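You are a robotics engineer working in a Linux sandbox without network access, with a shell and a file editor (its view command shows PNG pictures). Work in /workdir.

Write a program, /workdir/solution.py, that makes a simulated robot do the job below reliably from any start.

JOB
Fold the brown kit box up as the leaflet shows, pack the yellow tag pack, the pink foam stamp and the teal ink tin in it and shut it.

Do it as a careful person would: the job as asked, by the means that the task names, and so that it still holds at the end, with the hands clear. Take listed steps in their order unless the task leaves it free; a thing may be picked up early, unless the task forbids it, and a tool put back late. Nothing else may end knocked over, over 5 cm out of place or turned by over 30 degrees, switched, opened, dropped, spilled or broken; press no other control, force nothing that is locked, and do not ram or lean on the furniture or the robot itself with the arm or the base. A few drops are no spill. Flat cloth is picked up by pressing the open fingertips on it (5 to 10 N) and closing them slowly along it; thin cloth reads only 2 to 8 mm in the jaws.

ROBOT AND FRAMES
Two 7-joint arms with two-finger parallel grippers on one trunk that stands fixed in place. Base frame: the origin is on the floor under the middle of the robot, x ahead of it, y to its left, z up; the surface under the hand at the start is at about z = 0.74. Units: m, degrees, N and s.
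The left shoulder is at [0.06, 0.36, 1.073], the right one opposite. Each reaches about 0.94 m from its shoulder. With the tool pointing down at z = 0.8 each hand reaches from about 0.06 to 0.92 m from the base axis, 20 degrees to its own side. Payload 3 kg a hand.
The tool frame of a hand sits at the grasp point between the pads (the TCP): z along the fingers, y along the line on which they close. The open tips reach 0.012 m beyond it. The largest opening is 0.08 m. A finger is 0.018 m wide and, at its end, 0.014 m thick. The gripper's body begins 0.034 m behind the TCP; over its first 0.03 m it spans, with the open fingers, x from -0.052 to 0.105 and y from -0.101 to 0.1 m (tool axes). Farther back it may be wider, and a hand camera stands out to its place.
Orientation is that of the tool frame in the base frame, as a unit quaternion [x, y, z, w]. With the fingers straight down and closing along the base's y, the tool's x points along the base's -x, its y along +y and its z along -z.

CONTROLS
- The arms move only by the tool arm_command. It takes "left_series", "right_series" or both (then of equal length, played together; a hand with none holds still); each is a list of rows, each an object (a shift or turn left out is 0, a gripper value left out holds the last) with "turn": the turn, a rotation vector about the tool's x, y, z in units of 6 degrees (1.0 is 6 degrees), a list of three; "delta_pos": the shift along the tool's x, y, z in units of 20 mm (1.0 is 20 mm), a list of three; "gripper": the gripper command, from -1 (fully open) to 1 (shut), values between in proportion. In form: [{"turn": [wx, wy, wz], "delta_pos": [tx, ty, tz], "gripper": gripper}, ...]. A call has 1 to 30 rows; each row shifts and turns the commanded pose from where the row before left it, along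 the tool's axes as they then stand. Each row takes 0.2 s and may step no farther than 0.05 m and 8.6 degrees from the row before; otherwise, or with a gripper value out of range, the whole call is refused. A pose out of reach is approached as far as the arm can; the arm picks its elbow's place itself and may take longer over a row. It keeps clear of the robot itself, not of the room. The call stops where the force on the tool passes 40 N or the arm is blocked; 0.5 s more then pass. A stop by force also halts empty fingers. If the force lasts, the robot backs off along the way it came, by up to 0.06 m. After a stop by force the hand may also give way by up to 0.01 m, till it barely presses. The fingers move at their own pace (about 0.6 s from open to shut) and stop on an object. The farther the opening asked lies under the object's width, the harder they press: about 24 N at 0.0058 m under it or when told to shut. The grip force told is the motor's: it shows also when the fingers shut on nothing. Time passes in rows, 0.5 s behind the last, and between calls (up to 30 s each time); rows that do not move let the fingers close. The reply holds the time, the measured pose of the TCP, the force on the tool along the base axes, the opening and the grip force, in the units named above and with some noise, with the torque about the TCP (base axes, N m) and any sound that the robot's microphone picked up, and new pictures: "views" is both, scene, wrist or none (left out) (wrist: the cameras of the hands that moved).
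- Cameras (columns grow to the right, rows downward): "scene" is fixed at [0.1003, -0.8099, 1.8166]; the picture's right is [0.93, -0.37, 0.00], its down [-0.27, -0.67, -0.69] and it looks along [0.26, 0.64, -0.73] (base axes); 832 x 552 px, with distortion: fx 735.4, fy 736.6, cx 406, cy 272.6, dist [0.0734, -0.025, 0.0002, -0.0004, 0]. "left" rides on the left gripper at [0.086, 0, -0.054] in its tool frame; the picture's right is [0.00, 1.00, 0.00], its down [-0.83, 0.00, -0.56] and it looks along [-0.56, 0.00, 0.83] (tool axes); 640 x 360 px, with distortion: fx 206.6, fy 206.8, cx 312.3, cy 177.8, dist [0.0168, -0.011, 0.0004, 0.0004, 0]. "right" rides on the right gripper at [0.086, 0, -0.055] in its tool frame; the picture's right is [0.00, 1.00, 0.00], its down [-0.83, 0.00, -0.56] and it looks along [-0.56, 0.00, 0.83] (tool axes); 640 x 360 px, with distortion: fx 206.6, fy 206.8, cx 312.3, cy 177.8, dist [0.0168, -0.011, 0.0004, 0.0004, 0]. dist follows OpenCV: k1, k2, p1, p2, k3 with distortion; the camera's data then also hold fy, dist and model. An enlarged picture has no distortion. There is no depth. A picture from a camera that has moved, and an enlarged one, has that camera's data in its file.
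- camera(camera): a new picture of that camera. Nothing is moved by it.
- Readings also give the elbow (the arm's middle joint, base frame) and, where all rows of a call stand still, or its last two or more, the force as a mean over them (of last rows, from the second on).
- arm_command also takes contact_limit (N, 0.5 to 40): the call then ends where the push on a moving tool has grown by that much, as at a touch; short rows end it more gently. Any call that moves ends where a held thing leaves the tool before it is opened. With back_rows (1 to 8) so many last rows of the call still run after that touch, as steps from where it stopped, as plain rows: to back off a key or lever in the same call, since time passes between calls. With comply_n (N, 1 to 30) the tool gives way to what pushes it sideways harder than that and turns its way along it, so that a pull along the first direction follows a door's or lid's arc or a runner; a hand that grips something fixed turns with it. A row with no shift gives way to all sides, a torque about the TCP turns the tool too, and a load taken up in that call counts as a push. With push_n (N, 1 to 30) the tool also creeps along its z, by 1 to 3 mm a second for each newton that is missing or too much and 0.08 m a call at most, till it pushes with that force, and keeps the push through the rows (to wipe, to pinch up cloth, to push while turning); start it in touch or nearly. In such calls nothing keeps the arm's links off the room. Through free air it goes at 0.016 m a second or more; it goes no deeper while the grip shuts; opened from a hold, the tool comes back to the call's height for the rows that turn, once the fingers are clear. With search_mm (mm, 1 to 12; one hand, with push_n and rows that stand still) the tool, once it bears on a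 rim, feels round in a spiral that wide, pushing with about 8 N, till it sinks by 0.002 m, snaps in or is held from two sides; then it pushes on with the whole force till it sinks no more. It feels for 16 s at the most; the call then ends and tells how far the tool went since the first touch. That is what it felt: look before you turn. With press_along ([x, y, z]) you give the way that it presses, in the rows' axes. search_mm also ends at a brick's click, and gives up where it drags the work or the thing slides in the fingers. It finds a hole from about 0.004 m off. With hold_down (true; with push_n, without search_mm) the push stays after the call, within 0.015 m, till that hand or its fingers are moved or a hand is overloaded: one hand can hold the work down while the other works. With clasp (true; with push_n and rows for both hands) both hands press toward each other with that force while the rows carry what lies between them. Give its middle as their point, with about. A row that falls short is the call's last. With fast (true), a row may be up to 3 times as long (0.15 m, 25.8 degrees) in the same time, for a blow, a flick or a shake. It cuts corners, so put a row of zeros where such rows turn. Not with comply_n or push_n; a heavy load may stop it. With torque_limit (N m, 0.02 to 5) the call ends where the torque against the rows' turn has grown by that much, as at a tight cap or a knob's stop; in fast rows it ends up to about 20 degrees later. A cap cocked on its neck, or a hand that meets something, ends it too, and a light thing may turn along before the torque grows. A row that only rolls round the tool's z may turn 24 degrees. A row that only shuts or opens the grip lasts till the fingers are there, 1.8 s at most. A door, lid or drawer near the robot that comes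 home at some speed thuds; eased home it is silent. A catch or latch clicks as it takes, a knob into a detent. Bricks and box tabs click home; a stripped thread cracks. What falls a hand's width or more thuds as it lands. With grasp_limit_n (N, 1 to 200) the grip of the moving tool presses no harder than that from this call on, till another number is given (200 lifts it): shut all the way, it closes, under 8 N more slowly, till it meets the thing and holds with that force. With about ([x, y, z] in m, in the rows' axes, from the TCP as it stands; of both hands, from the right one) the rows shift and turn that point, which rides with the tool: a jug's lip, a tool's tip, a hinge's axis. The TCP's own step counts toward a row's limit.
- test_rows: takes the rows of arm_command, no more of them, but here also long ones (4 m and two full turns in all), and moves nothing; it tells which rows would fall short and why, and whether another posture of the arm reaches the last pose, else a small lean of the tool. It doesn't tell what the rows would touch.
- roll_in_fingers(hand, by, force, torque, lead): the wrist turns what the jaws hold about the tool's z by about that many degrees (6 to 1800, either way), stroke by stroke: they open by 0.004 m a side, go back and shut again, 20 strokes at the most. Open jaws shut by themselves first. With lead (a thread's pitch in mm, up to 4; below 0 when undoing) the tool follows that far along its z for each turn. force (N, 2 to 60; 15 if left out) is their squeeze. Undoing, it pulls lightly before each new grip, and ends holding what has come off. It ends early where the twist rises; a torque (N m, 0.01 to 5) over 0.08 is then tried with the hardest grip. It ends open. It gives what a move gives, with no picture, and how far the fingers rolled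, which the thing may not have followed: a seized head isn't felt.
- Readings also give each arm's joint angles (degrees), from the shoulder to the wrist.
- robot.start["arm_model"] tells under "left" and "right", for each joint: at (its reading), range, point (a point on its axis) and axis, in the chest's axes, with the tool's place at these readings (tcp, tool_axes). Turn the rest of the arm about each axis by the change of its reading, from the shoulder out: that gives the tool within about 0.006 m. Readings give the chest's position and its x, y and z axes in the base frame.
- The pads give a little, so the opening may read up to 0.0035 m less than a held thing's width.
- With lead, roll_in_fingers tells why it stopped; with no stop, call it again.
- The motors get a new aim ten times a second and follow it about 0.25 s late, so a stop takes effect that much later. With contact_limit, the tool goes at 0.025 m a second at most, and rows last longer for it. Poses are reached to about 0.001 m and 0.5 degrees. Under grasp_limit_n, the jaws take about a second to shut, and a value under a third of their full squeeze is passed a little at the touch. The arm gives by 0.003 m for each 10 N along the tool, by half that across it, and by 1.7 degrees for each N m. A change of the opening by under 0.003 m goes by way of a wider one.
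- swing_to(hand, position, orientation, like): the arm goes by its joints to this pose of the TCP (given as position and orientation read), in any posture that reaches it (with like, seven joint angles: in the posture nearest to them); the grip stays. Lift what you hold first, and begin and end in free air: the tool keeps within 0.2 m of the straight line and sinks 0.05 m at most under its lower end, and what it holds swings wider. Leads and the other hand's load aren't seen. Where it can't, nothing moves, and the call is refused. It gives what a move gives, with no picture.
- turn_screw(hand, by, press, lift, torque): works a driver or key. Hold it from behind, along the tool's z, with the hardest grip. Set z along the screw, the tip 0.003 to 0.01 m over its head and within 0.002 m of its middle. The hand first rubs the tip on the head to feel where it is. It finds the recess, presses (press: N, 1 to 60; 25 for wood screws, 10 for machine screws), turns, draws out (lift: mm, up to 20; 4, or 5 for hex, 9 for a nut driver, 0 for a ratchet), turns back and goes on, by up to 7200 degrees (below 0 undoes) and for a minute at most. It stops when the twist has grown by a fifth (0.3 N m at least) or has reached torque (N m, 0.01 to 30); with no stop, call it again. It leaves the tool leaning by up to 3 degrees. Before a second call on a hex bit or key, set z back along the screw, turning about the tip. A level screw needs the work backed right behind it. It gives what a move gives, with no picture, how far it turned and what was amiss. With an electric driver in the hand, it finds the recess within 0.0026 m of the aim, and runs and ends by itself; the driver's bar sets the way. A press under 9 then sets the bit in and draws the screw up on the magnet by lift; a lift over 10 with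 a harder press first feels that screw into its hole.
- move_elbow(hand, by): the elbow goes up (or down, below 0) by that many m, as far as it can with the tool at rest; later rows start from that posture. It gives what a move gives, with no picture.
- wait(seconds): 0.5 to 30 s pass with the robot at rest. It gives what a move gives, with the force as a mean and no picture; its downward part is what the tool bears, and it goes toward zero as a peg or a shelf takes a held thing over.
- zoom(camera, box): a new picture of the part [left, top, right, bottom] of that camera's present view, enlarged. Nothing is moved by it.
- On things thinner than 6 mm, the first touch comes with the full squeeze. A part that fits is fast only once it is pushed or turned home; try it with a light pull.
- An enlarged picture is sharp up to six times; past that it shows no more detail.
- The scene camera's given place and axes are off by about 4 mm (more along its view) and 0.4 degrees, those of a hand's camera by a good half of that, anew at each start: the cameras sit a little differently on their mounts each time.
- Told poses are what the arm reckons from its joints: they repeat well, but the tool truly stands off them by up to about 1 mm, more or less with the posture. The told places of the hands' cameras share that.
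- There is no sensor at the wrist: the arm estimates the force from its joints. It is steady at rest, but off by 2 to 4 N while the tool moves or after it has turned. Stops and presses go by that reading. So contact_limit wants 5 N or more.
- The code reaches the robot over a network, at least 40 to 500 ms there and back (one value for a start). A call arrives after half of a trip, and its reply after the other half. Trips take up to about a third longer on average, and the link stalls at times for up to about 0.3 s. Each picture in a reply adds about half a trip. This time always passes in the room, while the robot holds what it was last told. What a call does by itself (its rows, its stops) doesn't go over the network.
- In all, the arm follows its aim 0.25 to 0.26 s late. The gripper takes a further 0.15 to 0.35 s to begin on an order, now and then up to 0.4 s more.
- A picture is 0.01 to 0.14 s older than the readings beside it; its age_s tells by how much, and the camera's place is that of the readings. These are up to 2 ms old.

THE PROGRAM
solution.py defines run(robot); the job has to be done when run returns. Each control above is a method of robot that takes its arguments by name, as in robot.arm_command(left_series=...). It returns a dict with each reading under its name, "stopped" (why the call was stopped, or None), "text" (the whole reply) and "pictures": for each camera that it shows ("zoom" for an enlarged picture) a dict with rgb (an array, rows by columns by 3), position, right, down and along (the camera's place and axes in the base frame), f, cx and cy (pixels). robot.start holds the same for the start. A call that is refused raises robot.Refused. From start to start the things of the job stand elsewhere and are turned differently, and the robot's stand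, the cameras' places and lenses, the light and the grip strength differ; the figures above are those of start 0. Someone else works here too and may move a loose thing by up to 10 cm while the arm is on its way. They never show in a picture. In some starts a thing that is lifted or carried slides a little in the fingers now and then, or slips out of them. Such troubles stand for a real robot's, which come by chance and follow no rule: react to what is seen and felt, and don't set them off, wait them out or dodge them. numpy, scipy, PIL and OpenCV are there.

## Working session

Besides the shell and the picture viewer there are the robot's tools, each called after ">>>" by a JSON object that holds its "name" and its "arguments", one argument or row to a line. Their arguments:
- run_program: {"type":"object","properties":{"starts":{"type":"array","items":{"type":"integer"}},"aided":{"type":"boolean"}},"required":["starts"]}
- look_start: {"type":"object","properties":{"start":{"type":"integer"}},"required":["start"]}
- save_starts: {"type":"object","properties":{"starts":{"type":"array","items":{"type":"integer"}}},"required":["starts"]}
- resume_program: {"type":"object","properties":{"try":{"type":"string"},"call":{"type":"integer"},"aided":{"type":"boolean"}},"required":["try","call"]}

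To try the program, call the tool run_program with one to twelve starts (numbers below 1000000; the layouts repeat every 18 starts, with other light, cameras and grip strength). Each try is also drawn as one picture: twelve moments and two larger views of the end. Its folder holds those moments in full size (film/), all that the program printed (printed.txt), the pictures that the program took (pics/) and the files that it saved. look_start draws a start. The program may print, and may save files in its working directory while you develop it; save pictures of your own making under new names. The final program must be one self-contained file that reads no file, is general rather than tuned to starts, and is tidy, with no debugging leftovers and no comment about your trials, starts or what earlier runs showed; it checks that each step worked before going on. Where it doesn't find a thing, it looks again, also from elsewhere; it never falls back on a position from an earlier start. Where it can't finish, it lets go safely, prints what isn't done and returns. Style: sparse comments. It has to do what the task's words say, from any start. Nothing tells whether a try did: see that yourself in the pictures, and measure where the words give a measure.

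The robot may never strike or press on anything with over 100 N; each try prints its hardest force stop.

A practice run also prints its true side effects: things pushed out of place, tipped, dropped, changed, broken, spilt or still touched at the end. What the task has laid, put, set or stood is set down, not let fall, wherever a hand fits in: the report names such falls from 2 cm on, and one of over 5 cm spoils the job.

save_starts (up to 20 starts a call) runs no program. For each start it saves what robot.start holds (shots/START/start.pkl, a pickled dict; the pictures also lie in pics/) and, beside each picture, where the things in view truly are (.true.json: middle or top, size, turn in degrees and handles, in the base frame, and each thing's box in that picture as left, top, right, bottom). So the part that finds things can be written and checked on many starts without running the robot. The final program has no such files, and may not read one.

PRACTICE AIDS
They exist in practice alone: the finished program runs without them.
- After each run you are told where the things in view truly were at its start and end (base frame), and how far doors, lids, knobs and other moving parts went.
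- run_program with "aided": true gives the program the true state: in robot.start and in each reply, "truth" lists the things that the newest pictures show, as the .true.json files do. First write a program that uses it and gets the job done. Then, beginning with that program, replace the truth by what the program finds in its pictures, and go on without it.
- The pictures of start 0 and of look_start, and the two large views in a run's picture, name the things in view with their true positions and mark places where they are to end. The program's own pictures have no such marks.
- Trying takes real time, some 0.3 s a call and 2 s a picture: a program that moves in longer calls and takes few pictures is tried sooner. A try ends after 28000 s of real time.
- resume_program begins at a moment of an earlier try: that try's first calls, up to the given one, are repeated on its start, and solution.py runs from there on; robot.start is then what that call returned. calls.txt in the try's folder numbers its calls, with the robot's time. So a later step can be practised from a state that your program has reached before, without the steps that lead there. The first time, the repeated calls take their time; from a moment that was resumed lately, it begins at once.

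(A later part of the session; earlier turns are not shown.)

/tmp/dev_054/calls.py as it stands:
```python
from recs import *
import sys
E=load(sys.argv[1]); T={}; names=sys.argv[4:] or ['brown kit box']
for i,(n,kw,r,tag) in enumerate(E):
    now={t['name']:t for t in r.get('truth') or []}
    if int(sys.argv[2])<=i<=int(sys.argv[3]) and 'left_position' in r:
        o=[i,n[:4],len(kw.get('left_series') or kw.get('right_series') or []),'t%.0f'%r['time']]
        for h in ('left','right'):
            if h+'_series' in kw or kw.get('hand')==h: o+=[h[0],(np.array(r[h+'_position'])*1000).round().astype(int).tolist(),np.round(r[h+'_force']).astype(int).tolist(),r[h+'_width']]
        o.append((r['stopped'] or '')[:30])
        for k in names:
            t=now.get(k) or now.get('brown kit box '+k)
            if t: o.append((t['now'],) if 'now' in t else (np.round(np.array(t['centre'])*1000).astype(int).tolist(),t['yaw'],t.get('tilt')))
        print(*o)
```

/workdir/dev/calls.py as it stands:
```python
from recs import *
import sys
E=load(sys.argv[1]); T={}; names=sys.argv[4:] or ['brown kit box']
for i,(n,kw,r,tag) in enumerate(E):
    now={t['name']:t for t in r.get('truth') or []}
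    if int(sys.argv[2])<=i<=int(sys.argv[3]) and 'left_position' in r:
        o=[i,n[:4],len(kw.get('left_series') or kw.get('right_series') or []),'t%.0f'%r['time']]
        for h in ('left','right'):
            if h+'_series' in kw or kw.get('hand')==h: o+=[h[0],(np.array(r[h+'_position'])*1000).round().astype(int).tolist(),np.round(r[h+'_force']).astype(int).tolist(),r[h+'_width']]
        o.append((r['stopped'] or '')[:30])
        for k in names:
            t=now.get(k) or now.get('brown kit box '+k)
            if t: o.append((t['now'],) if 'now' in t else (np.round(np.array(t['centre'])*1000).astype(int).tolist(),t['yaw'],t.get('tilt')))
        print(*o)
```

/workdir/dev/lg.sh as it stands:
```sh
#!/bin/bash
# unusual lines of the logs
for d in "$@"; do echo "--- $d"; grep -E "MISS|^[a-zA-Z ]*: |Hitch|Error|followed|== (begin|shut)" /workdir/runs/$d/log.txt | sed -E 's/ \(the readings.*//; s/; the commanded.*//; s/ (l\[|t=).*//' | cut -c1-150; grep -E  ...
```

```bash
cd /workdir/dev; export OMP_NUM_THREADS=1; sed -n 80,105p fake.py; cat scan.py | head -33
```

```text
    def wait(s, seconds): s.t += seconds + .3; return s.reply()
    def move_elbow(s, hand, by, deg=0):
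        s.q[hand] = set_swivel(s.q[hand], deg); s.t += 2; s.check(True); return s.reply()
    def swing_to(s, hand, position, orientation, like=None):
        s.P[hand] = (np.array(position), Rot.from_quat(orientation).as_matrix())
        s.q[hand], e = follow(hand, like or s.q[hand], *s.P[hand]); s.low('err' + hand[0], -e * 1000); s.t += 3; s.check(True); return s.reply()
    def camera(s, camera): return s.reply()
def one(n):
    spec = importlib.util.spec_from_file_location('sol', '/workdir/solution.py'); m = importlib.util.module_from_spec(spec); spec.loader.exec_module(m)
    f = Fake(n)
    with contextlib.redirect_stdout(io.StringIO()): getattr(m, 'dry', m.run)(f)
    return f.stats, f.t, f.q
if __name__ == '__main__':
    from multiprocessing import Pool
    L = [int(a) for a in sys.argv[1:]] or [0, 2, 4, 7, 8, 11, 14, 16]
    with Pool(2) as p: res = p.map(one, L)
    for tag in res[0][0]:
        o = f'{tag:11s}'
        for k in ('errl', 'errr', 'Jl', 'Jr', 'q4l', 'q4r', 'swl', 'sil', 'swr', 'sir', 'wall', 'arm', 'hand', 'leaf', 'boxl', 'boxr', 'zl', 'zr'):
            c = [(r[0][tag][k][0], n, r[0][tag][k][1]) for r, n in zip(res, L) if k in r[0].get(tag, {})]
            if not c: continue
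            v, n, e = min(c)
            if k[:2] == 'sw' and v > -22 - 22 * (k[2] == 'r') or k == 'sir' and v > 22 or k[:3] == 'err' and v > -1 or k[0] == 'J' and v > 12 or k[:2] == 'q4' and v > 45 or k in ('hand', 'leaf') and v >= 30 or k[:3] == 'box' and v >= 15 or k == 'arm' and v >= 50 or k[0] == 'z' and v > 30 or k == 'sil' and v > -10 or k == 'wall' and v > 60: continue
            o += f' {k}={-v if k[:2] in ("sw", "er") else v:.0f}{e and ":" + e}@{n}'
        len(o) > 12 and print(o)
    print('time', round(res[0][1]), *([r[2] for r in res] if len(L) == 1 else []))
"""scan.py steps xs ys yaws [right swivel]: worst normalised margin for a box at these base poses"""
import sys, io, contextlib, importlib.util, itertools
from fake import *
STATE = {}
ORDER = ["far side", "near side", "front ears", "front wall", "back ears", "far wing", "near wing", "flap1", "flap2", "back wall", "shut"]
def mod():
    spec = importlib.util.spec_from_file_location('sol', '/workdir/solution.py'); m = importlib.util.module_from_spec(spec); spec.loader.exec_module(m); return m
def sim(steps, x, y, yaw, off=-0.08, sw=None):
    m = mod(); f = Fake(3); f.wall = .54; f.B = rot(EZ, yaw); f.c = np.array([x, y, .746]) - f.B @ [off, 0, 0]
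    if sw is not None: m.SWIVEL["right"] = sw
    f.T['brown kit box'] = {'centre': [x, y, .747], 'yaw': yaw + 180}; f.gaps = False
    with contextlib.redirect_stdout(io.StringIO()):
        j = m.Job(f); j.eyes.find_blank(); j.eyes.home = (f.c, f.B); F = j.fold
        acts = dict(zip(ORDER, (F.far_side, F.near_side, F.front_ears, F.front_wall, F.back_ears, F.far_wing, F.near_wing, F.start_flap, F.crease_flap, F.back_wall, F.shut)))
        for k in ORDER[:ORDER.index(steps[0])]: m.stage(j.rig, "pre", **m.AFTER.get(k, {}))
        m.stage(j.rig, "pre"); j.survey(); j.rig.swing_elbow("left", 0); j.survey(); f.stats.clear(); f.gaps = True
        for k in steps:
            m.stage(j.rig, k); acts[k](); m.stage(j.rig, k + ">", **m.AFTER.get(k, {})); j.survey()
    return f.stats
def margins(st):
    out = []
    for tag, d in st.items():
        for k, (v, e) in d.items():
            m = v / 10 if k[0] == 'J' else (v - 4) / 15 if k == 'arm' else (v - 27) / 15 if k[:2] == 'q4' else v / 40 if k == 'wall' else -1 if k[:3] == 'err' and v < -1 else None
            if m is not None: out.append((m, tag.replace(' ', '')[:6] + ('>' * tag.endswith('>')) + ':' + (k[1] + e if k[0] == 'J' else k)))
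    return sorted(out)
def job(a): return margins(sim(*a))
if __name__ == '__main__':
    from multiprocessing import Pool
    steps = sys.argv[1].split(','); xs, ys, yaws = ([float(v) for v in a.split(',')] for a in sys.argv[2:5]); sws = [float(v) for v in sys.argv[5].split(',')] if len(sys.argv) > 5 else [None]
    G = list(itertools.product(sws, yaws, ys, xs))
    with Pool(2) as p: res = p.map(job, [(steps, x, y, yaw, -0.08, sw) for sw, yaw, y, x in G])
    for i in range(0, len(G), len(xs)): print('sw', G[i][0], 'yaw', G[i][1], 'y', G[i][2], '|', ' | '.join(f"{r[0][0]:.1f} {r[0][1]}" for r in res[i:i + len(xs)]))
```

>>> {"name": "run_program", "arguments": {
  "starts": [5,10,16,3,9,17],
  "aided": true
}}

```text
start 5: the program ran to its end; ended at 587 s after 332 calls; force stops 0; side effects: none; picture: runs/058_start5/film.png
truly, at the start (base frame, m): brown kit box middle [0.581, -0.086, 0.747], turned -174.0 degrees; yellow tag pack middle [0.633, 0.232, 0.755], turned 80.0 degrees; brown kit box inside top [0.581, -0.088, 0.749], turned -174.0 degrees; pink foam stamp middle [0.498, 0.208, 0.756], turned 28.0 degrees; teal ink tin middle [0.476, 0.356, 0.754], turned -83.0 degrees; brown kit box back wall middle [0.592, -0.194, 0.747], turned to -0.0 degrees (shut 90.0, open 0.0); brown kit box right side middle [0.463, -0.098, 0.747], turned to 0.0 degrees (shut 90.0, open 0.0); brown kit box right back ear middle [0.475, -0.205, 0.747], turned to 0.0 degrees (shut 90.0, open 0.0); black work board middle [0.673, -0.098, 0.743], turned -84.0 degrees; brown kit box left side middle [0.698, -0.073, 0.747], turned to 0.0 degrees (shut 90.0, open 0.0); brown kit box left back ear middle [0.709, -0.18, 0.747], turned to 0.0 degrees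 (shut 90.0, open 0.0); brown kit box front wall middle [0.569, 0.022, 0.747], turned to -0.0 degrees (shut 90.0, open 0.0); brown kit box lid middle [0.603, -0.296, 0.747], turned to 0.0 degrees (shut 90.0, open 0.0); brown kit box right front ear middle [0.452, 0.009, 0.747], turned to -0.0 degrees (shut 90.0, open 0.0); brown kit box right lid wing middle [0.497, -0.311, 0.747], turned to 0.0 degrees (shut 90.0, open 0.0); brown kit box wall top middle [0.566, 0.051, 0.747], turned to -0.0 degrees (shut 90.0, open 0.0)
truly, at the end (base frame, m): brown kit box wall top middle [0.542, 0.003, 0.801], turned to 81.9 degrees (shut 90.0, open 0.0); brown kit box front wall middle [0.542, 0.007, 0.774], turned to 89.5 degrees (shut 90.0, open 0.0); brown kit box inner wall middle [0.543, 0.0, 0.775], turned to 97.3 degrees (shut 90.0, open 0.0); brown kit box lid middle [0.549, -0.079, 0.797], turned to 92.0 degrees (shut 90.0, open 0.0); brown kit box right lid wing middle [0.462, -0.084, 0.777], turned to 88.0 degrees (shut 90.0, open 0.0); brown kit box right side middle [0.458, -0.082, 0.774], turned to 89.8 degrees (shut 90.0, open 0.0); brown kit box left side middle [0.64, -0.067, 0.774], turned to 89.8 degrees (shut 90.0, open 0.0); brown kit box back wall middle [0.556, -0.156, 0.774], turned to 90.5 degrees (shut 90.0, open 0.0); black work board middle [0.673, -0.098, 0.743], turned -84.0 degrees; leaflet middle [0.844, -0.08, 0.879], turned -84.0 degrees
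truly, parts that move: brown kit box back wall turns from 90 (shut) to 0 (open) degrees: -0 at the start, -0.2 to 90.5 on the way, 90.5 at the end; brown kit box right side turns from 90 (shut) to 0 (open) degrees: 0 at the start, -4.5 to 147.9 on the way, 89.8 at the end; brown kit box right back ear turns from 90 (shut) to 0 (open) degrees: 0 at the start, -31.9 to 156.4 on the way, 90.3 at the end; brown kit box left side turns from 90 (shut) to 0 (open) degrees: 0 at the start, 0 to 146.8 on the way, 89.8 at the end; brown kit box left back ear turns from 90 (shut) to 0 (open) degrees: 0 at the start, -27.9 to 160.4 on the way, 92.4 at the end; brown kit box front wall turns from 90 (shut) to 0 (open) degrees: -0 at the start, -0 to 90.6 on the way, 89.5 at the end; brown kit box lid turns from 90 (shut) to 0 (open) degrees: 0 at the start, -3.3 to 92 on the way, 92 at the end; brown kit box right front ear turns from 90 (shut) to 0 (open) degrees: -0 at the start, -32 to 148.4 on the way, 89.6 at the end
END The box is folded, packed and shut. shut> call 332 Ls=90 Rs=90 Lfe=90 Rfe=90 Fw=90 Wt=82 Iw=97 Lbe=92 Rbe=90 Bw=88 Lid=92 Lw=88 Rw=88 Fl=93 box=[0.549, -0.075] yaw=-175.0

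start 10: the program ran to its end; ended at 633 s after 340 calls; force stops 1, the hardest at 43 N; side effects: none; picture: runs/058_start10/film.png
truly, at the start (base frame, m): brown kit box middle [0.601, -0.076, 0.747], turned -173.0 degrees; yellow tag pack middle [0.641, 0.295, 0.755], turned -25.0 degrees; brown kit box inside top [0.601, -0.077, 0.749], turned -173.0 degrees; pink foam stamp middle [0.406, 0.207, 0.756], turned 73.0 degrees; teal ink tin middle [0.45, 0.321, 0.756], turned -88.0 degrees; brown kit box back wall middle [0.615, -0.183, 0.747], turned to -0.0 degrees (shut 90.0, open 0.0); black work board middle [0.693, -0.086, 0.743], turned -83.0 degrees; brown kit box left back ear middle [0.732, -0.167, 0.747], turned to 0.0 degrees (shut 90.0, open 0.0); brown kit box left side middle [0.718, -0.061, 0.747], turned to 0.0 degrees (shut 90.0, open 0.0); leaflet middle [0.864, -0.064, 0.879], turned -83.0 degrees; brown kit box right back ear middle [0.498, -0.198, 0.747], turned to 0.0 degrees (shut 90.0, open 0.0); brown kit box lid middle [0.628, -0.285, 0.747], turned to 0.0 degrees (shut 90.0, open 0.0); brown kit box right side middle [0.484, -0.091, 0.747], turned to 0.0 degrees (shut 90.0, open 0.0); brown kit box front wall middle [0.587, 0.032, 0.747], turned to -0.0 degrees (shut 90.0, open 0.0); brown kit box left lid wing middle [0.735, -0.275, 0.747], turned to 0.0 degrees (shut 90.0, open 0.0); brown kit box left front ear middle [0.704, 0.046, 0.747], turned to -0.0 degrees (shut 90.0, open 0.0)
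truly, at the end (base frame, m): brown kit box middle [0.56, -0.077, 0.747], turned -177.0 degrees; yellow tag pack middle [0.641, 0.295, 0.755], turned -25.0 degrees; brown kit box inside top [0.56, -0.079, 0.749], turned -177.0 degrees; pink foam stamp middle [0.407, 0.207, 0.756], turned 73.0 degrees; teal ink tin middle [0.45, 0.321, 0.756], turned -88.0 degrees; brown kit box wall top middle [0.555, 0.001, 0.801], turned to 83.2 degrees (shut 90.0, open 0.0); brown kit box front wall middle [0.555, 0.004, 0.774], turned to 89.5 degrees (shut 90.0, open 0.0); brown kit box inner wall middle [0.556, -0.003, 0.775], turned to 96.0 degrees (shut 90.0, open 0.0); brown kit box right side middle [0.469, -0.083, 0.774], turned to 90.3 degrees (shut 90.0, open 0.0); brown kit box right lid wing middle [0.473, -0.297, 0.764], turned to 54.3 degrees (shut 90.0, open 0.0); brown kit box lid flap middle [0.577, -0.383, 0.76], turned to 35.2 degrees (shut 90.0, open 0.0); brown kit box right back ear middle [0.502, -0.159, 0.774], turned to 90.1 degrees (shut 90.0, open 0.0); brown kit box lid middle [0.571, -0.288, 0.747], turned to 0.0 degrees (shut 90.0, open 0.0); brown kit box left side middle [0.651, -0.072, 0.774], turned to 90.0 degrees (shut 90.0, open 0.0); brown kit box left back ear middle [0.626, -0.151, 0.774], turned to 92.3 degrees (shut 90.0, open 0.0); brown kit box left lid wing middle [0.671, -0.286, 0.764], turned to 52.4 degrees (shut 90.0, open 0.0)
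truly, parts that move: brown kit box back wall turns from 90 (shut) to 0 (open) degrees: -0 at the start, -8.5 to 3.1 on the way, -0 at the end; brown kit box left back ear turns from 90 (shut) to 0 (open) degrees: 0 at the start, -26.8 to 160.6 on the way, 92.3 at the end; brown kit box left side turns from 90 (shut) to 0 (open) degrees: 0 at the start, 0 to 146 on the way, 90 at the end; brown kit box right back ear turns from 90 (shut) to 0 (open) degrees: 0 at the start, -27.9 to 156.3 on the way, 90.1 at the end; brown kit box lid turns from 90 (shut) to 0 (open) degrees: 0 at the start, -6.7 to 6 on the way, 0 at the end; brown kit box right side turns from 90 (shut) to 0 (open) degrees: 0 at the start, -4.4 to 146.8 on the way, 90.3 at the end; brown kit box front wall turns from 90 (shut) to 0 (open) degrees: -0 at the start, -0 to 90.7 on the way, 89.5 at the end; brown kit box left lid wing turns from 90 (shut) to 0 (open) degrees: 0 at the start, 0 to 94 on the way, 52.4 at the end
END Giving up: back wall did not stay up. Not done: back wall up, packing, shutting the lid. back wall> call 340 Ls=90 Rs=90 Lfe=90 Rfe=90 Fw=90 Wt=83 Iw=96 Lbe=92 Rbe=90 Bw=-0 Lid=0 Lw=52 Rw=54 Fl=35 box=[0.56, -0.077] yaw=-177.0

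start 16: the program ran to its end; ended at 662 s after 384 calls; force stops 1, the hardest at 41 N; side effects: none; picture: runs/058_start16/film.png
truly, at the start (base frame, m): brown kit box middle [0.727, -0.003, 0.747], turned 175.0 degrees; yellow tag pack middle [0.752, 0.246, 0.755], turned 129.0 degrees; brown kit box inside top [0.727, -0.005, 0.749], turned 175.0 degrees; pink foam stamp middle [0.803, 0.447, 0.754], turned -89.0 degrees; teal ink tin middle [0.703, 0.45, 0.754], turned 126.0 degrees; brown kit box right side middle [0.609, 0.007, 0.747], turned to 0.0 degrees (shut 90.0, open 0.0); brown kit box right back ear middle [0.6, -0.1, 0.747], turned to 0.0 degrees (shut 90.0, open 0.0); brown kit box back wall middle [0.717, -0.111, 0.747], turned to -0.0 degrees (shut 90.0, open 0.0); brown kit box right front ear middle [0.619, 0.114, 0.747], turned to -0.0 degrees (shut 90.0, open 0.0); brown kit box right lid wing middle [0.6, -0.207, 0.747], turned to 0.0 degrees (shut 90.0, open 0.0); brown kit box front wall middle [0.737, 0.104, 0.747], turned to -0.0 degrees (shut 90.0, open 0.0); brown kit box lid middle [0.708, -0.214, 0.747], turned to 0.0 degrees (shut 90.0, open 0.0); black work board middle [0.815, -0.033, 0.743], turned -95.0 degrees; brown kit box wall top middle [0.74, 0.134, 0.747], turned to -0.0 degrees (shut 90.0, open 0.0); brown kit box left side middle [0.845, -0.014, 0.747], turned to 0.0 degrees (shut 90.0, open 0.0); brown kit box left back ear middle [0.835, -0.121, 0.747], turned to 0.0 degrees (shut 90.0, open 0.0)
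truly, at the end (base frame, m): brown kit box wall top middle [0.641, 0.004, 0.801], turned to 80.8 degrees (shut 90.0, open 0.0); brown kit box front wall middle [0.641, 0.007, 0.774], turned to 89.5 degrees (shut 90.0, open 0.0); brown kit box inner wall middle [0.642, 0.0, 0.775], turned to 98.4 degrees (shut 90.0, open 0.0); brown kit box lid middle [0.647, -0.079, 0.798], turned to 91.7 degrees (shut 90.0, open 0.0); brown kit box right side middle [0.555, -0.081, 0.774], turned to 89.8 degrees (shut 90.0, open 0.0); brown kit box left side middle [0.738, -0.068, 0.774], turned to 89.6 degrees (shut 90.0, open 0.0); brown kit box back wall middle [0.652, -0.156, 0.774], turned to 90.5 degrees (shut 90.0, open 0.0); black work board middle [0.815, -0.033, 0.743], turned -95.0 degrees; leaflet middle [0.986, -0.049, 0.879], turned -95.0 degrees
truly, parts that move: brown kit box right side turns from 90 (shut) to 0 (open) degrees: 0 at the start, -3.3 to 143.7 on the way, 89.8 at the end; brown kit box right back ear turns from 90 (shut) to 0 (open) degrees: 0 at the start, -20.7 to 160.7 on the way, 92.5 at the end; brown kit box back wall turns from 90 (shut) to 0 (open) degrees: -0 at the start, -5.6 to 90.5 on the way, 90.5 at the end; brown kit box right front ear turns from 90 (shut) to 0 (open) degrees: -0 at the start, -20.7 to 146.6 on the way, 89.6 at the end; brown kit box right lid wing turns from 90 (shut) to 0 (open) degrees: 0 at the start, -2.1 to 108.6 on the way, 88 at the end; brown kit box front wall turns from 90 (shut) to 0 (open) degrees: -0 at the start, -0 to 90.7 on the way, 89.5 at the end; brown kit box lid turns from 90 (shut) to 0 (open) degrees: 0 at the start, -3.5 to 91.7 on the way, 91.7 at the end; brown kit box wall top turns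 from 90 (shut) to 0 (open) degrees: -0 at the start, -0.1 to 96.9 on the way, 80.8 at the end
END The box is folded, packed and shut. shut> call 384 Ls=90 Rs=90 Lfe=90 Rfe=90 Fw=90 Wt=81 Iw=98 Lbe=90 Rbe=92 Bw=90 Lid=92 Lw=88 Rw=88 Fl=92 box=[0.647, -0.075] yaw=-176.0

start 3: the program ran to its end; ended at 547 s after 317 calls; force stops 0; side effects: none; picture: runs/058_start3/film.png
truly, at the start (base frame, m): brown kit box middle [0.609, -0.034, 0.747], turned -177.0 degrees; yellow tag pack middle [0.66, 0.283, 0.755], turned 99.0 degrees; brown kit box inside top [0.609, -0.035, 0.749], turned -177.0 degrees; pink foam stamp middle [0.553, 0.217, 0.756], turned -99.0 degrees; teal ink tin middle [0.542, 0.294, 0.756], turned -83.0 degrees; brown kit box right side middle [0.491, -0.039, 0.747], turned to 0.0 degrees (shut 90.0, open 0.0); brown kit box right front ear middle [0.486, 0.068, 0.747], turned to -0.0 degrees (shut 90.0, open 0.0); brown kit box right back ear middle [0.496, -0.147, 0.747], turned to 0.0 degrees (shut 90.0, open 0.0); brown kit box inner wall middle [0.601, 0.134, 0.747], turned to -0.0 degrees (shut 90.0, open 0.0); brown kit box wall top middle [0.602, 0.104, 0.747], turned to -0.0 degrees (shut 90.0, open 0.0); brown kit box front wall middle [0.604, 0.074, 0.747], turned to -0.0 degrees (shut 90.0, open 0.0); brown kit box back wall middle [0.614, -0.142, 0.747], turned to -0.0 degrees (shut 90.0, open 0.0); brown kit box right lid wing middle [0.512, -0.253, 0.747], turned to 0.0 degrees (shut 90.0, open 0.0); brown kit box left front ear middle [0.722, 0.079, 0.747], turned to -0.0 degrees (shut 90.0, open 0.0); brown kit box lid middle [0.619, -0.245, 0.747], turned to 0.0 degrees (shut 90.0, open 0.0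); black work board middle [0.7, -0.051, 0.743], turned -87.0 degrees
truly, at the end (base frame, m): brown kit box wall top middle [0.559, 0.006, 0.801], turned to 82.2 degrees (shut 90.0, open 0.0); brown kit box front wall middle [0.558, 0.01, 0.774], turned to 89.5 degrees (shut 90.0, open 0.0); brown kit box inner wall middle [0.559, 0.003, 0.775], turned to 97.0 degrees (shut 90.0, open 0.0); brown kit box lid middle [0.566, -0.076, 0.798], turned to 91.5 degrees (shut 90.0, open 0.0); brown kit box right side middle [0.474, -0.08, 0.774], turned to 90.0 degrees (shut 90.0, open 0.0); brown kit box left side middle [0.657, -0.064, 0.774], turned to 89.7 degrees (shut 90.0, open 0.0); brown kit box back wall middle [0.572, -0.153, 0.774], turned to 90.5 degrees (shut 90.0, open 0.0); black work board middle [0.7, -0.051, 0.743], turned -87.0 degrees; leaflet middle [0.872, -0.043, 0.879], turned -87.0 degrees; yellow t-shirt middle [0.701, -0.739, 0.773], its own corners (two of the hem, then the upper outer ends) [[0.791, -0.708, 0.75], [0.709, -0.701, 0.741], [0.63, -0.669, 0.745], [0.737, -0.825, 0.741]], the middle of its top edge [0.62, -0.777, 0.754], 20% lying open
truly, parts that move: brown kit box right side turns from 90 (shut) to 0 (open) degrees: 0 at the start, -4.4 to 148.4 on the way, 90 at the end; brown kit box right front ear turns from 90 (shut) to 0 (open) degrees: -0 at the start, -34.4 to 150 on the way, 89.6 at the end; brown kit box right back ear turns from 90 (shut) to 0 (open) degrees: 0 at the start, -34.3 to 159.2 on the way, 91.4 at the end; brown kit box inner wall turns from 90 (shut) to 0 (open) degrees: -0 at the start, -0 to 109.4 on the way, 97 at the end; brown kit box wall top turns from 90 (shut) to 0 (open) degrees: -0 at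 the start, -0 to 97.8 on the way, 82.2 at the end; brown kit box front wall turns from 90 (shut) to 0 (open) degrees: -0 at the start, -0 to 90.6 on the way, 89.5 at the end; brown kit box back wall turns from 90 (shut) to 0 (open) degrees: -0 at the start, -5.4 to 90.5 on the way, 90.5 at the end; brown kit box right lid wing turns from 90 (shut) to 0 (open) degrees: 0 at the start, -7.7 to 111 on the way, 88.1 at the end
END The box is folded, packed and shut. shut> call 317 Ls=90 Rs=90 Lfe=90 Rfe=90 Fw=90 Wt=82 Iw=97 Lbe=91 Rbe=91 Bw=88 Lid=92 Lw=88 Rw=88 Fl=92 box=[0.565, -0.072] yaw=-175.0

start 9: the program ran to its end; ended at 655 s after 334 calls; force stops 0; side effects: none; picture: runs/058_start9/film.png
truly, at the start (base frame, m): brown kit box middle [0.653, -0.051, 0.747], turned 178.0 degrees; yellow tag pack middle [0.557, 0.329, 0.755], turned -135.0 degrees; brown kit box inside top [0.653, -0.052, 0.749], turned 178.0 degrees; pink foam stamp middle [0.613, 0.202, 0.756], turned 104.0 degrees; teal ink tin middle [0.711, 0.185, 0.756], turned -89.0 degrees; brown kit box back wall middle [0.65, -0.159, 0.747], turned to -0.0 degrees (shut 90.0, open 0.0); brown kit box right back ear middle [0.532, -0.154, 0.747], turned to 0.0 degrees (shut 90.0, open 0.0); brown kit box right side middle [0.535, -0.047, 0.747], turned to 0.0 degrees (shut 90.0, open 0.0); black work board middle [0.742, -0.075, 0.743], turned -92.0 degrees; brown kit box lid middle [0.646, -0.262, 0.747], turned to 0.0 degrees (shut 90.0, open 0.0); brown kit box left back ear middle [0.768, -0.162, 0.747], turned to 0.0 degrees (shut 90.0, open 0.0); brown kit box right lid wing middle [0.539, -0.262, 0.747], turned to 0.0 degrees (shut 90.0, open 0.0); brown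 kit box left side middle [0.771, -0.054, 0.747], turned to 0.0 degrees (shut 90.0, open 0.0); brown kit box front wall middle [0.656, 0.058, 0.747], turned to -0.0 degrees (shut 90.0, open 0.0); brown kit box right front ear middle [0.538, 0.061, 0.747], turned to -0.0 degrees (shut 90.0, open 0.0); brown kit box wall top middle [0.657, 0.088, 0.747], turned to -0.0 degrees (shut 90.0, open 0.0)
truly, at the end (base frame, m): brown kit box wall top middle [0.573, 0.004, 0.801], turned to 82.7 degrees (shut 90.0, open 0.0); brown kit box front wall middle [0.572, 0.007, 0.774], turned to 89.5 degrees (shut 90.0, open 0.0); brown kit box inner wall middle [0.573, 0.0, 0.775], turned to 96.5 degrees (shut 90.0, open 0.0); brown kit box lid middle [0.58, -0.079, 0.798], turned to 91.5 degrees (shut 90.0, open 0.0); brown kit box right lid wing middle [0.492, -0.084, 0.777], turned to 88.0 degrees (shut 90.0, open 0.0); brown kit box right side middle [0.488, -0.082, 0.774], turned to 89.8 degrees (shut 90.0, open 0.0); brown kit box left side middle [0.67, -0.067, 0.774], turned to 89.8 degrees (shut 90.0, open 0.0); brown kit box back wall middle [0.586, -0.155, 0.774], turned to 90.5 degrees (shut 90.0, open 0.0); black work board middle [0.743, -0.075, 0.743], turned -92.0 degrees; leaflet middle [0.914, -0.08, 0.879], turned -92.0 degrees
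truly, parts that move: brown kit box back wall turns from 90 (shut) to 0 (open) degrees: -0 at the start, -5.1 to 90.5 on the way, 90.5 at the end; brown kit box right back ear turns from 90 (shut) to 0 (open) degrees: 0 at the start, -27.9 to 159.5 on the way, 92 at the end; brown kit box right side turns from 90 (shut) to 0 (open) degrees: 0 at the start, -9.1 to 146.7 on the way, 89.8 at the end; brown kit box lid turns from 90 (shut) to 0 (open) degrees: 0 at the start, -2.9 to 91.5 on the way, 91.5 at the end; brown kit box left back ear turns from 90 (shut) to 0 (open) degrees: 0 at the start, -22.5 to 157.8 on the way, 91.1 at the end; brown kit box right lid wing turns from 90 (shut) to 0 (open) degrees: 0 at the start, -8.3 to 111.5 on the way, 88 at the end; brown kit box left side turns from 90 (shut) to 0 (open) degrees: 0 at the start, 0 to 144.4 on the way, 89.8 at the end; brown kit box front wall turns from 90 (shut) to 0 (open) degrees: -0 at the start, -0.1 to 90.6 on the way, 89.5 at the end
END The box is folded, packed and shut. shut> call 334 Ls=90 Rs=90 Lfe=90 Rfe=90 Fw=90 Wt=83 Iw=96 Lbe=91 Rbe=92 Bw=90 Lid=92 Lw=88 Rw=88 Fl=92 box=[0.579, -0.074] yaw=-175.0

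start 17: the program ran to its end; ended at 604 s after 333 calls; force stops 0; side effects: none; picture: runs/058_start17/film.png
truly, at the start (base frame, m): brown kit box middle [0.57, -0.037, 0.747], turned 179.0 degrees; yellow tag pack middle [0.658, 0.339, 0.755], turned 58.0 degrees; brown kit box inside top [0.57, -0.039, 0.749], turned 179.0 degrees; pink foam stamp middle [0.559, 0.211, 0.756], turned 84.0 degrees; teal ink tin middle [0.681, 0.226, 0.756], turned 119.0 degrees; leaflet middle [0.831, -0.062, 0.879], turned -91.0 degrees; brown kit box left back ear middle [0.686, -0.146, 0.747], turned to 0.0 degrees (shut 90.0, open 0.0); brown kit box left lid wing middle [0.675, -0.253, 0.747], turned to 0.0 degrees (shut 90.0, open 0.0); brown kit box back wall middle [0.568, -0.146, 0.747], turned to -0.0 degrees (shut 90.0, open 0.0); brown kit box lid middle [0.567, -0.249, 0.747], turned to 0.0 degrees (shut 90.0, open 0.0); black work board middle [0.659, -0.06, 0.743], turned -91.0 degrees; brown kit box left side middle [0.688, -0.039, 0.747], turned to 0.0 degrees (shut 90.0, open 0.0); brown kit box lid flap middle [0.566, -0.347, 0.747], turned to 0.0 degrees (shut 90.0, open 0.0); brown kit box right lid wing middle [0.46, -0.251, 0.747], turned to 0.0 degrees (shut 90.0, open 0.0); brown kit box right back ear middle [0.45, -0.143, 0.747], turned to 0.0 degrees (shut 90.0, open 0.0); brown kit box inner wall middle [0.572, 0.13, 0.747], turned to -0.0 degrees (shut 90.0, open 0.0)
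truly, at the end (base frame, m): brown kit box wall top middle [0.549, 0.001, 0.801], turned to 82.8 degrees (shut 90.0, open 0.0); brown kit box front wall middle [0.549, 0.004, 0.774], turned to 89.5 degrees (shut 90.0, open 0.0); brown kit box inner wall middle [0.549, -0.003, 0.775], turned to 96.4 degrees (shut 90.0, open 0.0); brown kit box lid middle [0.555, -0.082, 0.798], turned to 91.6 degrees (shut 90.0, open 0.0); brown kit box right lid wing middle [0.467, -0.086, 0.777], turned to 88.1 degrees (shut 90.0, open 0.0); brown kit box right side middle [0.463, -0.084, 0.774], turned to 90.0 degrees (shut 90.0, open 0.0); brown kit box left side middle [0.646, -0.071, 0.774], turned to 89.8 degrees (shut 90.0, open 0.0); black work board middle [0.66, -0.06, 0.743], turned -91.0 degrees; brown kit box back wall middle [0.56, -0.159, 0.774], turned to 90.5 degrees (shut 90.0, open 0.0); leaflet middle [0.832, -0.062, 0.879], turned -91.0 degrees
truly, parts that move: brown kit box left back ear turns from 90 (shut) to 0 (open) degrees: 0 at the start, -25.9 to 158.4 on the way, 91.4 at the end; brown kit box left lid wing turns from 90 (shut) to 0 (open) degrees: 0 at the start, 0 to 110.6 on the way, 88 at the end; brown kit box back wall turns from 90 (shut) to 0 (open) degrees: -0 at the start, -5.3 to 90.5 on the way, 90.5 at the end; brown kit box lid turns from 90 (shut) to 0 (open) degrees: 0 at the start, -3.3 to 91.6 on the way, 91.6 at the end; brown kit box left side turns from 90 (shut) to 0 (open) degrees: 0 at the start, 0 to 145.7 on the way, 89.8 at the end; brown kit box lid flap turns from 90 (shut) to 0 (open) degrees: 0 at the start, 0 to 158.6 on the way, 91.8 at the end; brown kit box right lid wing turns from 90 (shut) to 0 (open) degrees: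 0 at the start, -6 to 114.2 on the way, 88.1 at the end; brown kit box right back ear turns from 90 (shut) to 0 (open) degrees: 0 at the start, -27.9 to 158.2 on the way, 91.5 at the end
END The box is folded, packed and shut. shut> call 333 Ls=90 Rs=90 Lfe=90 Rfe=90 Fw=90 Wt=83 Iw=96 Lbe=91 Rbe=92 Bw=88 Lid=92 Lw=88 Rw=88 Fl=92 box=[0.554, -0.078] yaw=-176.0
```

```bash
cd /workdir/dev; export OMP_NUM_THREADS=1; ./lg.sh 058_start{5,10,16,3,9,17} | cut -c1-200; sed -n '/== flap >*/,$p' ../runs/058_start10/log.txt | cut -c1-190 | head -50
```

```text
--- 058_start5
6 == begin sup0.87 err-1.8,1.4,0.0 
321 followed sup0.41 err-2.5,-0.8,-1.5 Bw:88~41 Lid:65~13 Fl:94~99 Lw:88~55 Rw:88~55
332 == shut sup0.70 err-1.2,1.8,-0.1 Fl:93~74
pack  x3; sup0.41 sup0.68 
--- 058_start10
6 == begin sup0.86 err-0.8,1.3,0.1 
flap crease: stopped in row 18 (right hand): the force on the tool passed its limit at 43 N
Giving up: back wall did not stay up. Not done: back wall up, packing, shutting the lid.
flap  x2; back wall x3; sup0.62 sup0.62 
--- 058_start16
6 == begin sup0.86 err-0.7,0.9,-0.2 
flap crease: stopped in row 19 (right hand): the force on the tool passed its limit at 41 N
373 followed sup0.81 err-0.4,1.5,0.1 
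384 == shut sup0.58 err-1.4,0.7,-0.3 
pack  x3; sup0.58 sup0.68 
--- 058_start3
6 == begin sup0.92 err0.8,0.0,0.1 
306 followed sup0.69 err1.2,1.2,0.1 
317 == shut sup0.69 err1.5,0.6,0.2 Fl:92~73
pack  x3; sup0.57 sup0.69 
--- 058_start9
6 == begin sup0.90 err-0.7,0.8,-0.0 
MISS 125 left [ 1.1 -0.6  3.2] [0. 1. 0.]
323 followed sup0.58 err-0.1,2.9,-0.0 Fl:92~87
334 == shut sup0.74 err-0.2,1.7,-0.1 
near side x2; pack  x3; sup0.58 sup0.72 
--- 058_start17
6 == begin sup0.89 err0.1,0.3,-0.0 
MISS 206 left [ 0.3 -0.4  4. ] [-1.  1.  2.]
MISS 285 left [ 0.4 -0.8  5.2] [ 0.  1. -2.]
323 followed sup0.41 err0.4,-0.1,-1.2 Bw:88~40 Lid:65~12 Lw:88~55 Rw:88~59
333 == shut sup0.65 err0.7,0.2,0.2 
pack  x3; sup0.41 sup0.55 
193 == flap sup0.69 err-1.3,1.4,0.1  t=374 Lbe=93 Rbe=90 Lw=53 Rw=55 d[1,-2,1] -1 sw0,32
196 pin l[-78,110,160]F[-3,1,2] r[52,-289,10]F[3,-2,26] Lid=-0 Lw=53 Rw=55 d[1,-2,2] -1 sw0,35
198 pinched 0.0027 l[-87,-200,7]F[-3,0,2] r[52,-288,10]F[2,1,27] Lid=-0 Rw=90 Fl=1 d[0,-1,2] -1 sw11,35
202 under l[-86,-200,29]F[-3,1,2] r[-53,-339,6]F[-1,0,-1] Lid=-1 Rw=82 Fl=1 d[-1,-1,13] 0 sw11,46
203 lowered l[-85,-200,7]F[-6,8,24] r[-52,-338,4]F[2,-6,-3] Lid=0 Rw=93 Fl=13 d[0,0,2] 0 sw13,46
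212 == flap sup0.75 err-1.5,1.8,-0.0  t=410 Lbe=93 Rbe=90 Lw=53 Rw=55 Fl=42 d[2,-1,1] 0 sw3,33
216 held 0.0027 l[-91,49,30]F[-6,2,12] r[-13,-202,161]F[1,0,0] Ls=90 Rs=90 d[1,-1,2] 0 sw11,33
flap crease: stopped in row 18 (right hand): the force on the tool passed its limit at 43 N (the readings are from after the stop); the commanded pose is now the measured one
224 == flap crease sup0.76 err-0.6,2.2,-0.1 Fl:42~97 t=429 Lbe=93 Rbe=90 Bw=3 Lw=53 Rw=54 Fl=42 d[1,-2,2] 0 sw3,33
228 held 0.0027 l[-92,50,30]F[-7,2,14] r[-23,-269,160]F[1,0,-1] Ls=90 Rs=90 d[-1,-2,1] 0 sw10,33
237 == carry sup0.70 err-0.9,1.7,-0.0 Fl:42~97 t=448 Lbe=93 Rbe=90 Lw=53 Rw=54 Fl=42 d[1,-2,1] 0 sw0,37
241 held 0.0027 l[-91,49,30]F[-6,3,13] r[-5,-198,160]F[1,0,-1] Ls=90 Rs=90 d[0,-2,1] -1 sw7,37
244 under l[-91,50,50]F[-2,1,1] r[-83,-292,9]F[-1,-1,0] Bw=-8 Lid=-6 d[2,0,27] 1 sw12,50
245 lowered l[-91,49,30]F[-1,3,13] r[-83,-289,10]F[-1,-1,-1] Bw=0 Lid=-0 d[2,1,2] 1 sw7,50
246 top l[-91,49,30]F[-1,2,12] r[-83,-26,177]F[0,2,0] Lbe=92 Rbe=90 Bw=0 Lid=-0 d[1,-1,2] 0 sw7,43
259 == back wall sup0.65 err-0.8,1.6,0.1 Fl:37~97 t=488 Lbe=92 Rbe=90 Lw=53 Rw=54 Fl=37 d[1,-2,2] -1 sw0,41
263 held 0.0027 l[-91,49,30]F[-3,2,10] r[-81,-300,200]F[0,1,1] Ls=90 Rs=90 d[0,-2,1] -1 sw7,41
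266 under l[-91,50,50]F[0,1,0] r[-84,-293,9]F[-1,0,2] Bw=-0 Lid=-7 d[2,-1,27] 1 sw12,51
267 lowered l[-91,50,30]F[-2,4,13] r[-83,-289,10]F[-1,-2,1] Bw=0 Lid=-0 d[2,1,1] 1 sw7,51
268 top l[-91,49,30]F[-1,0,11] r[-83,-27,177]F[-1,-1,-2] Lbe=92 Rbe=90 Bw=0 Lid=-0 d[0,-2,1] -1 sw8,44
elbow right 43 37 [-112.   38.  106.]
282 == back wall sup0.62 err-0.8,1.9,0.1 Fl:35~97 t=532 Lbe=92 Rbe=90 Lw=52 Rw=54 Fl=35 d[1,-1,2] -0 sw1,37
286 held 0.0027 l[-92,49,30]F[-4,2,8] r[-81,-300,200]F[1,0,-1] Ls=90 Rs=90 d[0,-1,1] -0 sw7,37
289 under l[-91,50,50]F[2,3,-1] r[-83,-293,8]F[-1,-2,-1] Bw=-0 Lid=-7 d[2,0,27] 2 sw12,45
290 lowered l[-91,49,29]F[-2,2,15] r[-83,-289,10]F[-1,0,0] Bw=0 Lid=1 d[2,2,2] 2 sw7,45
291 top l[-91,49,29]F[-1,0,12] r[-83,-27,177]F[-1,-1,0] Lbe=92 Rbe=90 Bw=0 Lid=1 d[0,-2,2] -0 sw8,38
304 == back wall sup0.62 err-0.9,1.6,0.1 Fl:35~97 t=572 Lbe=92 Rbe=90 Lw=52 Rw=54 Fl=35 d[1,-2,2] 0 sw1,38
308 held 0.0027 l[-92,49,30]F[-3,0,9] r[-80,-300,200]F[1,0,-1] Ls=90 Rs=90 d[0,-2,1] 0 sw7,38
316 == carry sup0.70 err-0.7,1.4,0.1 Fl:35~97 t=589 Lbe=92 Rbe=90 Lw=52 Rw=54 Fl=35 d[1,-2,1] -0 sw0,34
320 held 0.0027 l[-91,50,30]F[-4,-1,11] r[-9,-299,200]F[1,-1,0] Ls=90 Rs=90 d[1,-2,1] -0 sw7,34
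323 under l[-91,50,50]F[1,-2,-2] r[-83,-292,8]F[-1,-1,-1] Bw=-8 Lid=-6 d[3,0,27] 2 sw11,45
324 lowered l[-91,49,30]F[-1,2,15] r[-83,-289,9]F[-1,0,-1] Bw=0 Lid=1 d[3,1,2] 2 sw7,45
325 top l[-91,49,30]F[-2,1,14] r[-83,-27,178]F[0,1,2] Lbe=92 Rbe=90 Bw=-0 Lid=1 d[1,-2,2] -0 sw7,39
338 == back wall sup0.64 err-0.6,1.7,-0.0 Fl:35~97 t=629 Lbe=92 Rbe=90 Lw=52 Rw=54 Fl=35 d[1,-1,1] -0 sw0,36
Giving up: back wall did not stay up. Not done: back wall up, packing, shutting the lid.
```

```bash
cd /workdir/dev; export OMP_NUM_THREADS=1; python3 calls.py 058_start10 212 224 "lid flap" "lid" "back wall"| cut -c1-200; grep -n -B3 -A12 "flap crease: " ../runs/058_start16/log.txt | cut -c1-170;  SHOW=224 ONLY='flap' python3 vb.py 058_start10
```

```text
213 arm_ 4 t414 l [441, 76, 849] [-2, 0, 3] 0.0499  (41.8,) (0.0,)
214 arm_ 2 t415 l [442, 76, 789] [-3, 2, 3] 0.0499  (41.8,) (0.0,)
215 arm_ 4 t416 l [448, 75, 788] [-4, 2, 2] 0.0027  (41.7,) (-0.0,) (-0.0,)
216 arm_ 1 t417 l [448, 75, 788] [-6, 2, 12] 0.0027  (41.7,) (-0.0,) (-0.0,)
217 arm_ 7 t419 r [484, -326, 781] [0, 0, 0] 0.0  (41.7,) (-0.0,) (0.0,)
218 arm_ 19 t424 r [488, -266, 781] [0, -2, -2] 0.0 stopped in row 18 (right hand) (59.7,) (6.0,)
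219 arm_ 1 t424 l [450, 86, 788] [-3, 4, 3] 0.0027  (59.9,) (6.0,)
220 arm_ 3 t426 l [449, 85, 788] [-3, 1, 2] 0.0298  (46.7,) (2.9,) (3.1,)
221 arm_ 2 t427 l [449, 86, 842] [-4, 1, 2] 0.0298 r [487, -266, 842] [0, 0, -1] 0.0  (44.9,) (2.5,) (2.6,)
222 arm_ 5 t429 l [530, 132, 919] [-2, 1, 2] 0.08 r [528, -179, 918] [1, -1, 0] 0.08  (41.6,) (0.2,)
65-213 lowered l[-87,-201,7]F[-2,12,20] r[-52,-339,4]F[3,-5,-2] Lid=0 Rw=93 Fl=15 d[-2,0,2] 0 sw14,44
66-222 == flap sup0.77 err-0.7,1.2,-0.1  t=397 Lbe=91 Rbe=93 Lw=51 Rw=54 Fl=42 d[1,-1,1] 0 sw7,32
67-226 held 0.0026 l[-91,49,30]F[-1,4,9] r[-13,-200,161]F[0,1,0] Ls=90 Rs=90 d[0,-1,2] 0 sw13,32
68:flap crease: stopped in row 19 (right hand): the force on the tool passed its limit at 41 N (the readings are from after the stop); the commanded pose is now the measu
69-elbow right 30 35 [-32.  39.  64.]
70-239 == flap crease sup0.73 err-0.6,1.1,-0.1  t=421 Lbe=91 Rbe=93 Lw=51 Rw=53 Fl=42 d[0,-1,1] -0 sw3,34
71-243 held 0.0026 l[-92,50,30]F[-2,3,11] r[-80,-200,160]F[0,1,1] Ls=90 Rs=91 d[-1,-1,1] -0 sw12,34
72-251 == carry sup0.80 err-0.6,1.1,-0.2  t=436 Lbe=90 Rbe=93 Lw=51 Rw=53 Fl=42 d[1,-1,2] -0 sw6,37
73-255 held 0.0026 l[-91,49,30]F[-2,5,8] r[-9,-200,160]F[0,0,0] Ls=90 Rs=90 d[0,-1,1] -0 sw12,37
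74-257 top l[-91,50,30]F[0,4,8] r[-52,-262,13]F[-1,-2,4] Lid=-0 Fl=159 d[0,0,2] -0 sw12,46
75-266 == flap crease sup0.74 err-0.6,0.6,-0.2 Fl:92~100 t=462 Lbe=90 Rbe=93 Lw=51 Rw=53 Fl=92 d[0,-1,1] -0 sw6,36
76-270 held 0.0026 l[-91,49,30]F[-2,4,9] r[-10,-199,161]F[-1,1,0] Ls=90 Rs=90 d[-1,-1,1] 1 sw12,36
77-278 == carry sup0.68 err-0.8,1.1,-0.1 Fl:92~100 t=477 Lbe=90 Rbe=93 Lw=51 Rw=53 Fl=92 d[1,-1,2] 0 sw5,35
78-282 held 0.0026 l[-91,49,30]F[0,6,8] r[-8,-198,160]F[0,1,0] Ls=90 Rs=90 d[-1,-1,2] 0 sw10,35
79-285 under l[-92,50,50]F[1,1,-1] r[-83,-292,8]F[0,-2,1] Bw=-6 Lid=-4 d[-1,-3,27] 0 sw15,47
80-286 lowered l[-91,49,30]F[-5,7,15] r[-82,-289,10]F[-1,-2,0] Bw=5 Lid=4 d[-1,-1,2] 0 sw10,47
== 058_start10 sup0.86 err-0.8,1.3,0.1 
189 flap>  sup0.74 err-1.4,1.3,0.1  0.8s 0.71[0] 0.74[0] 0.66[40]
193 flap>  sup0.65 err-1.1,1.5,0.2  1.0s 0.65[0] 0.64[0] 0.59[40]
212 flap>  sup0.75 err-1.6,1.8,0.0  0.9s 0.75[39] 0.75[39] 0.73[39]
224 flap crease>  sup0.76 err-0.6,2.3,-0.1 Fl:42~96 1.7s 0.76[41] 0.09[41] 0.76[96]
```

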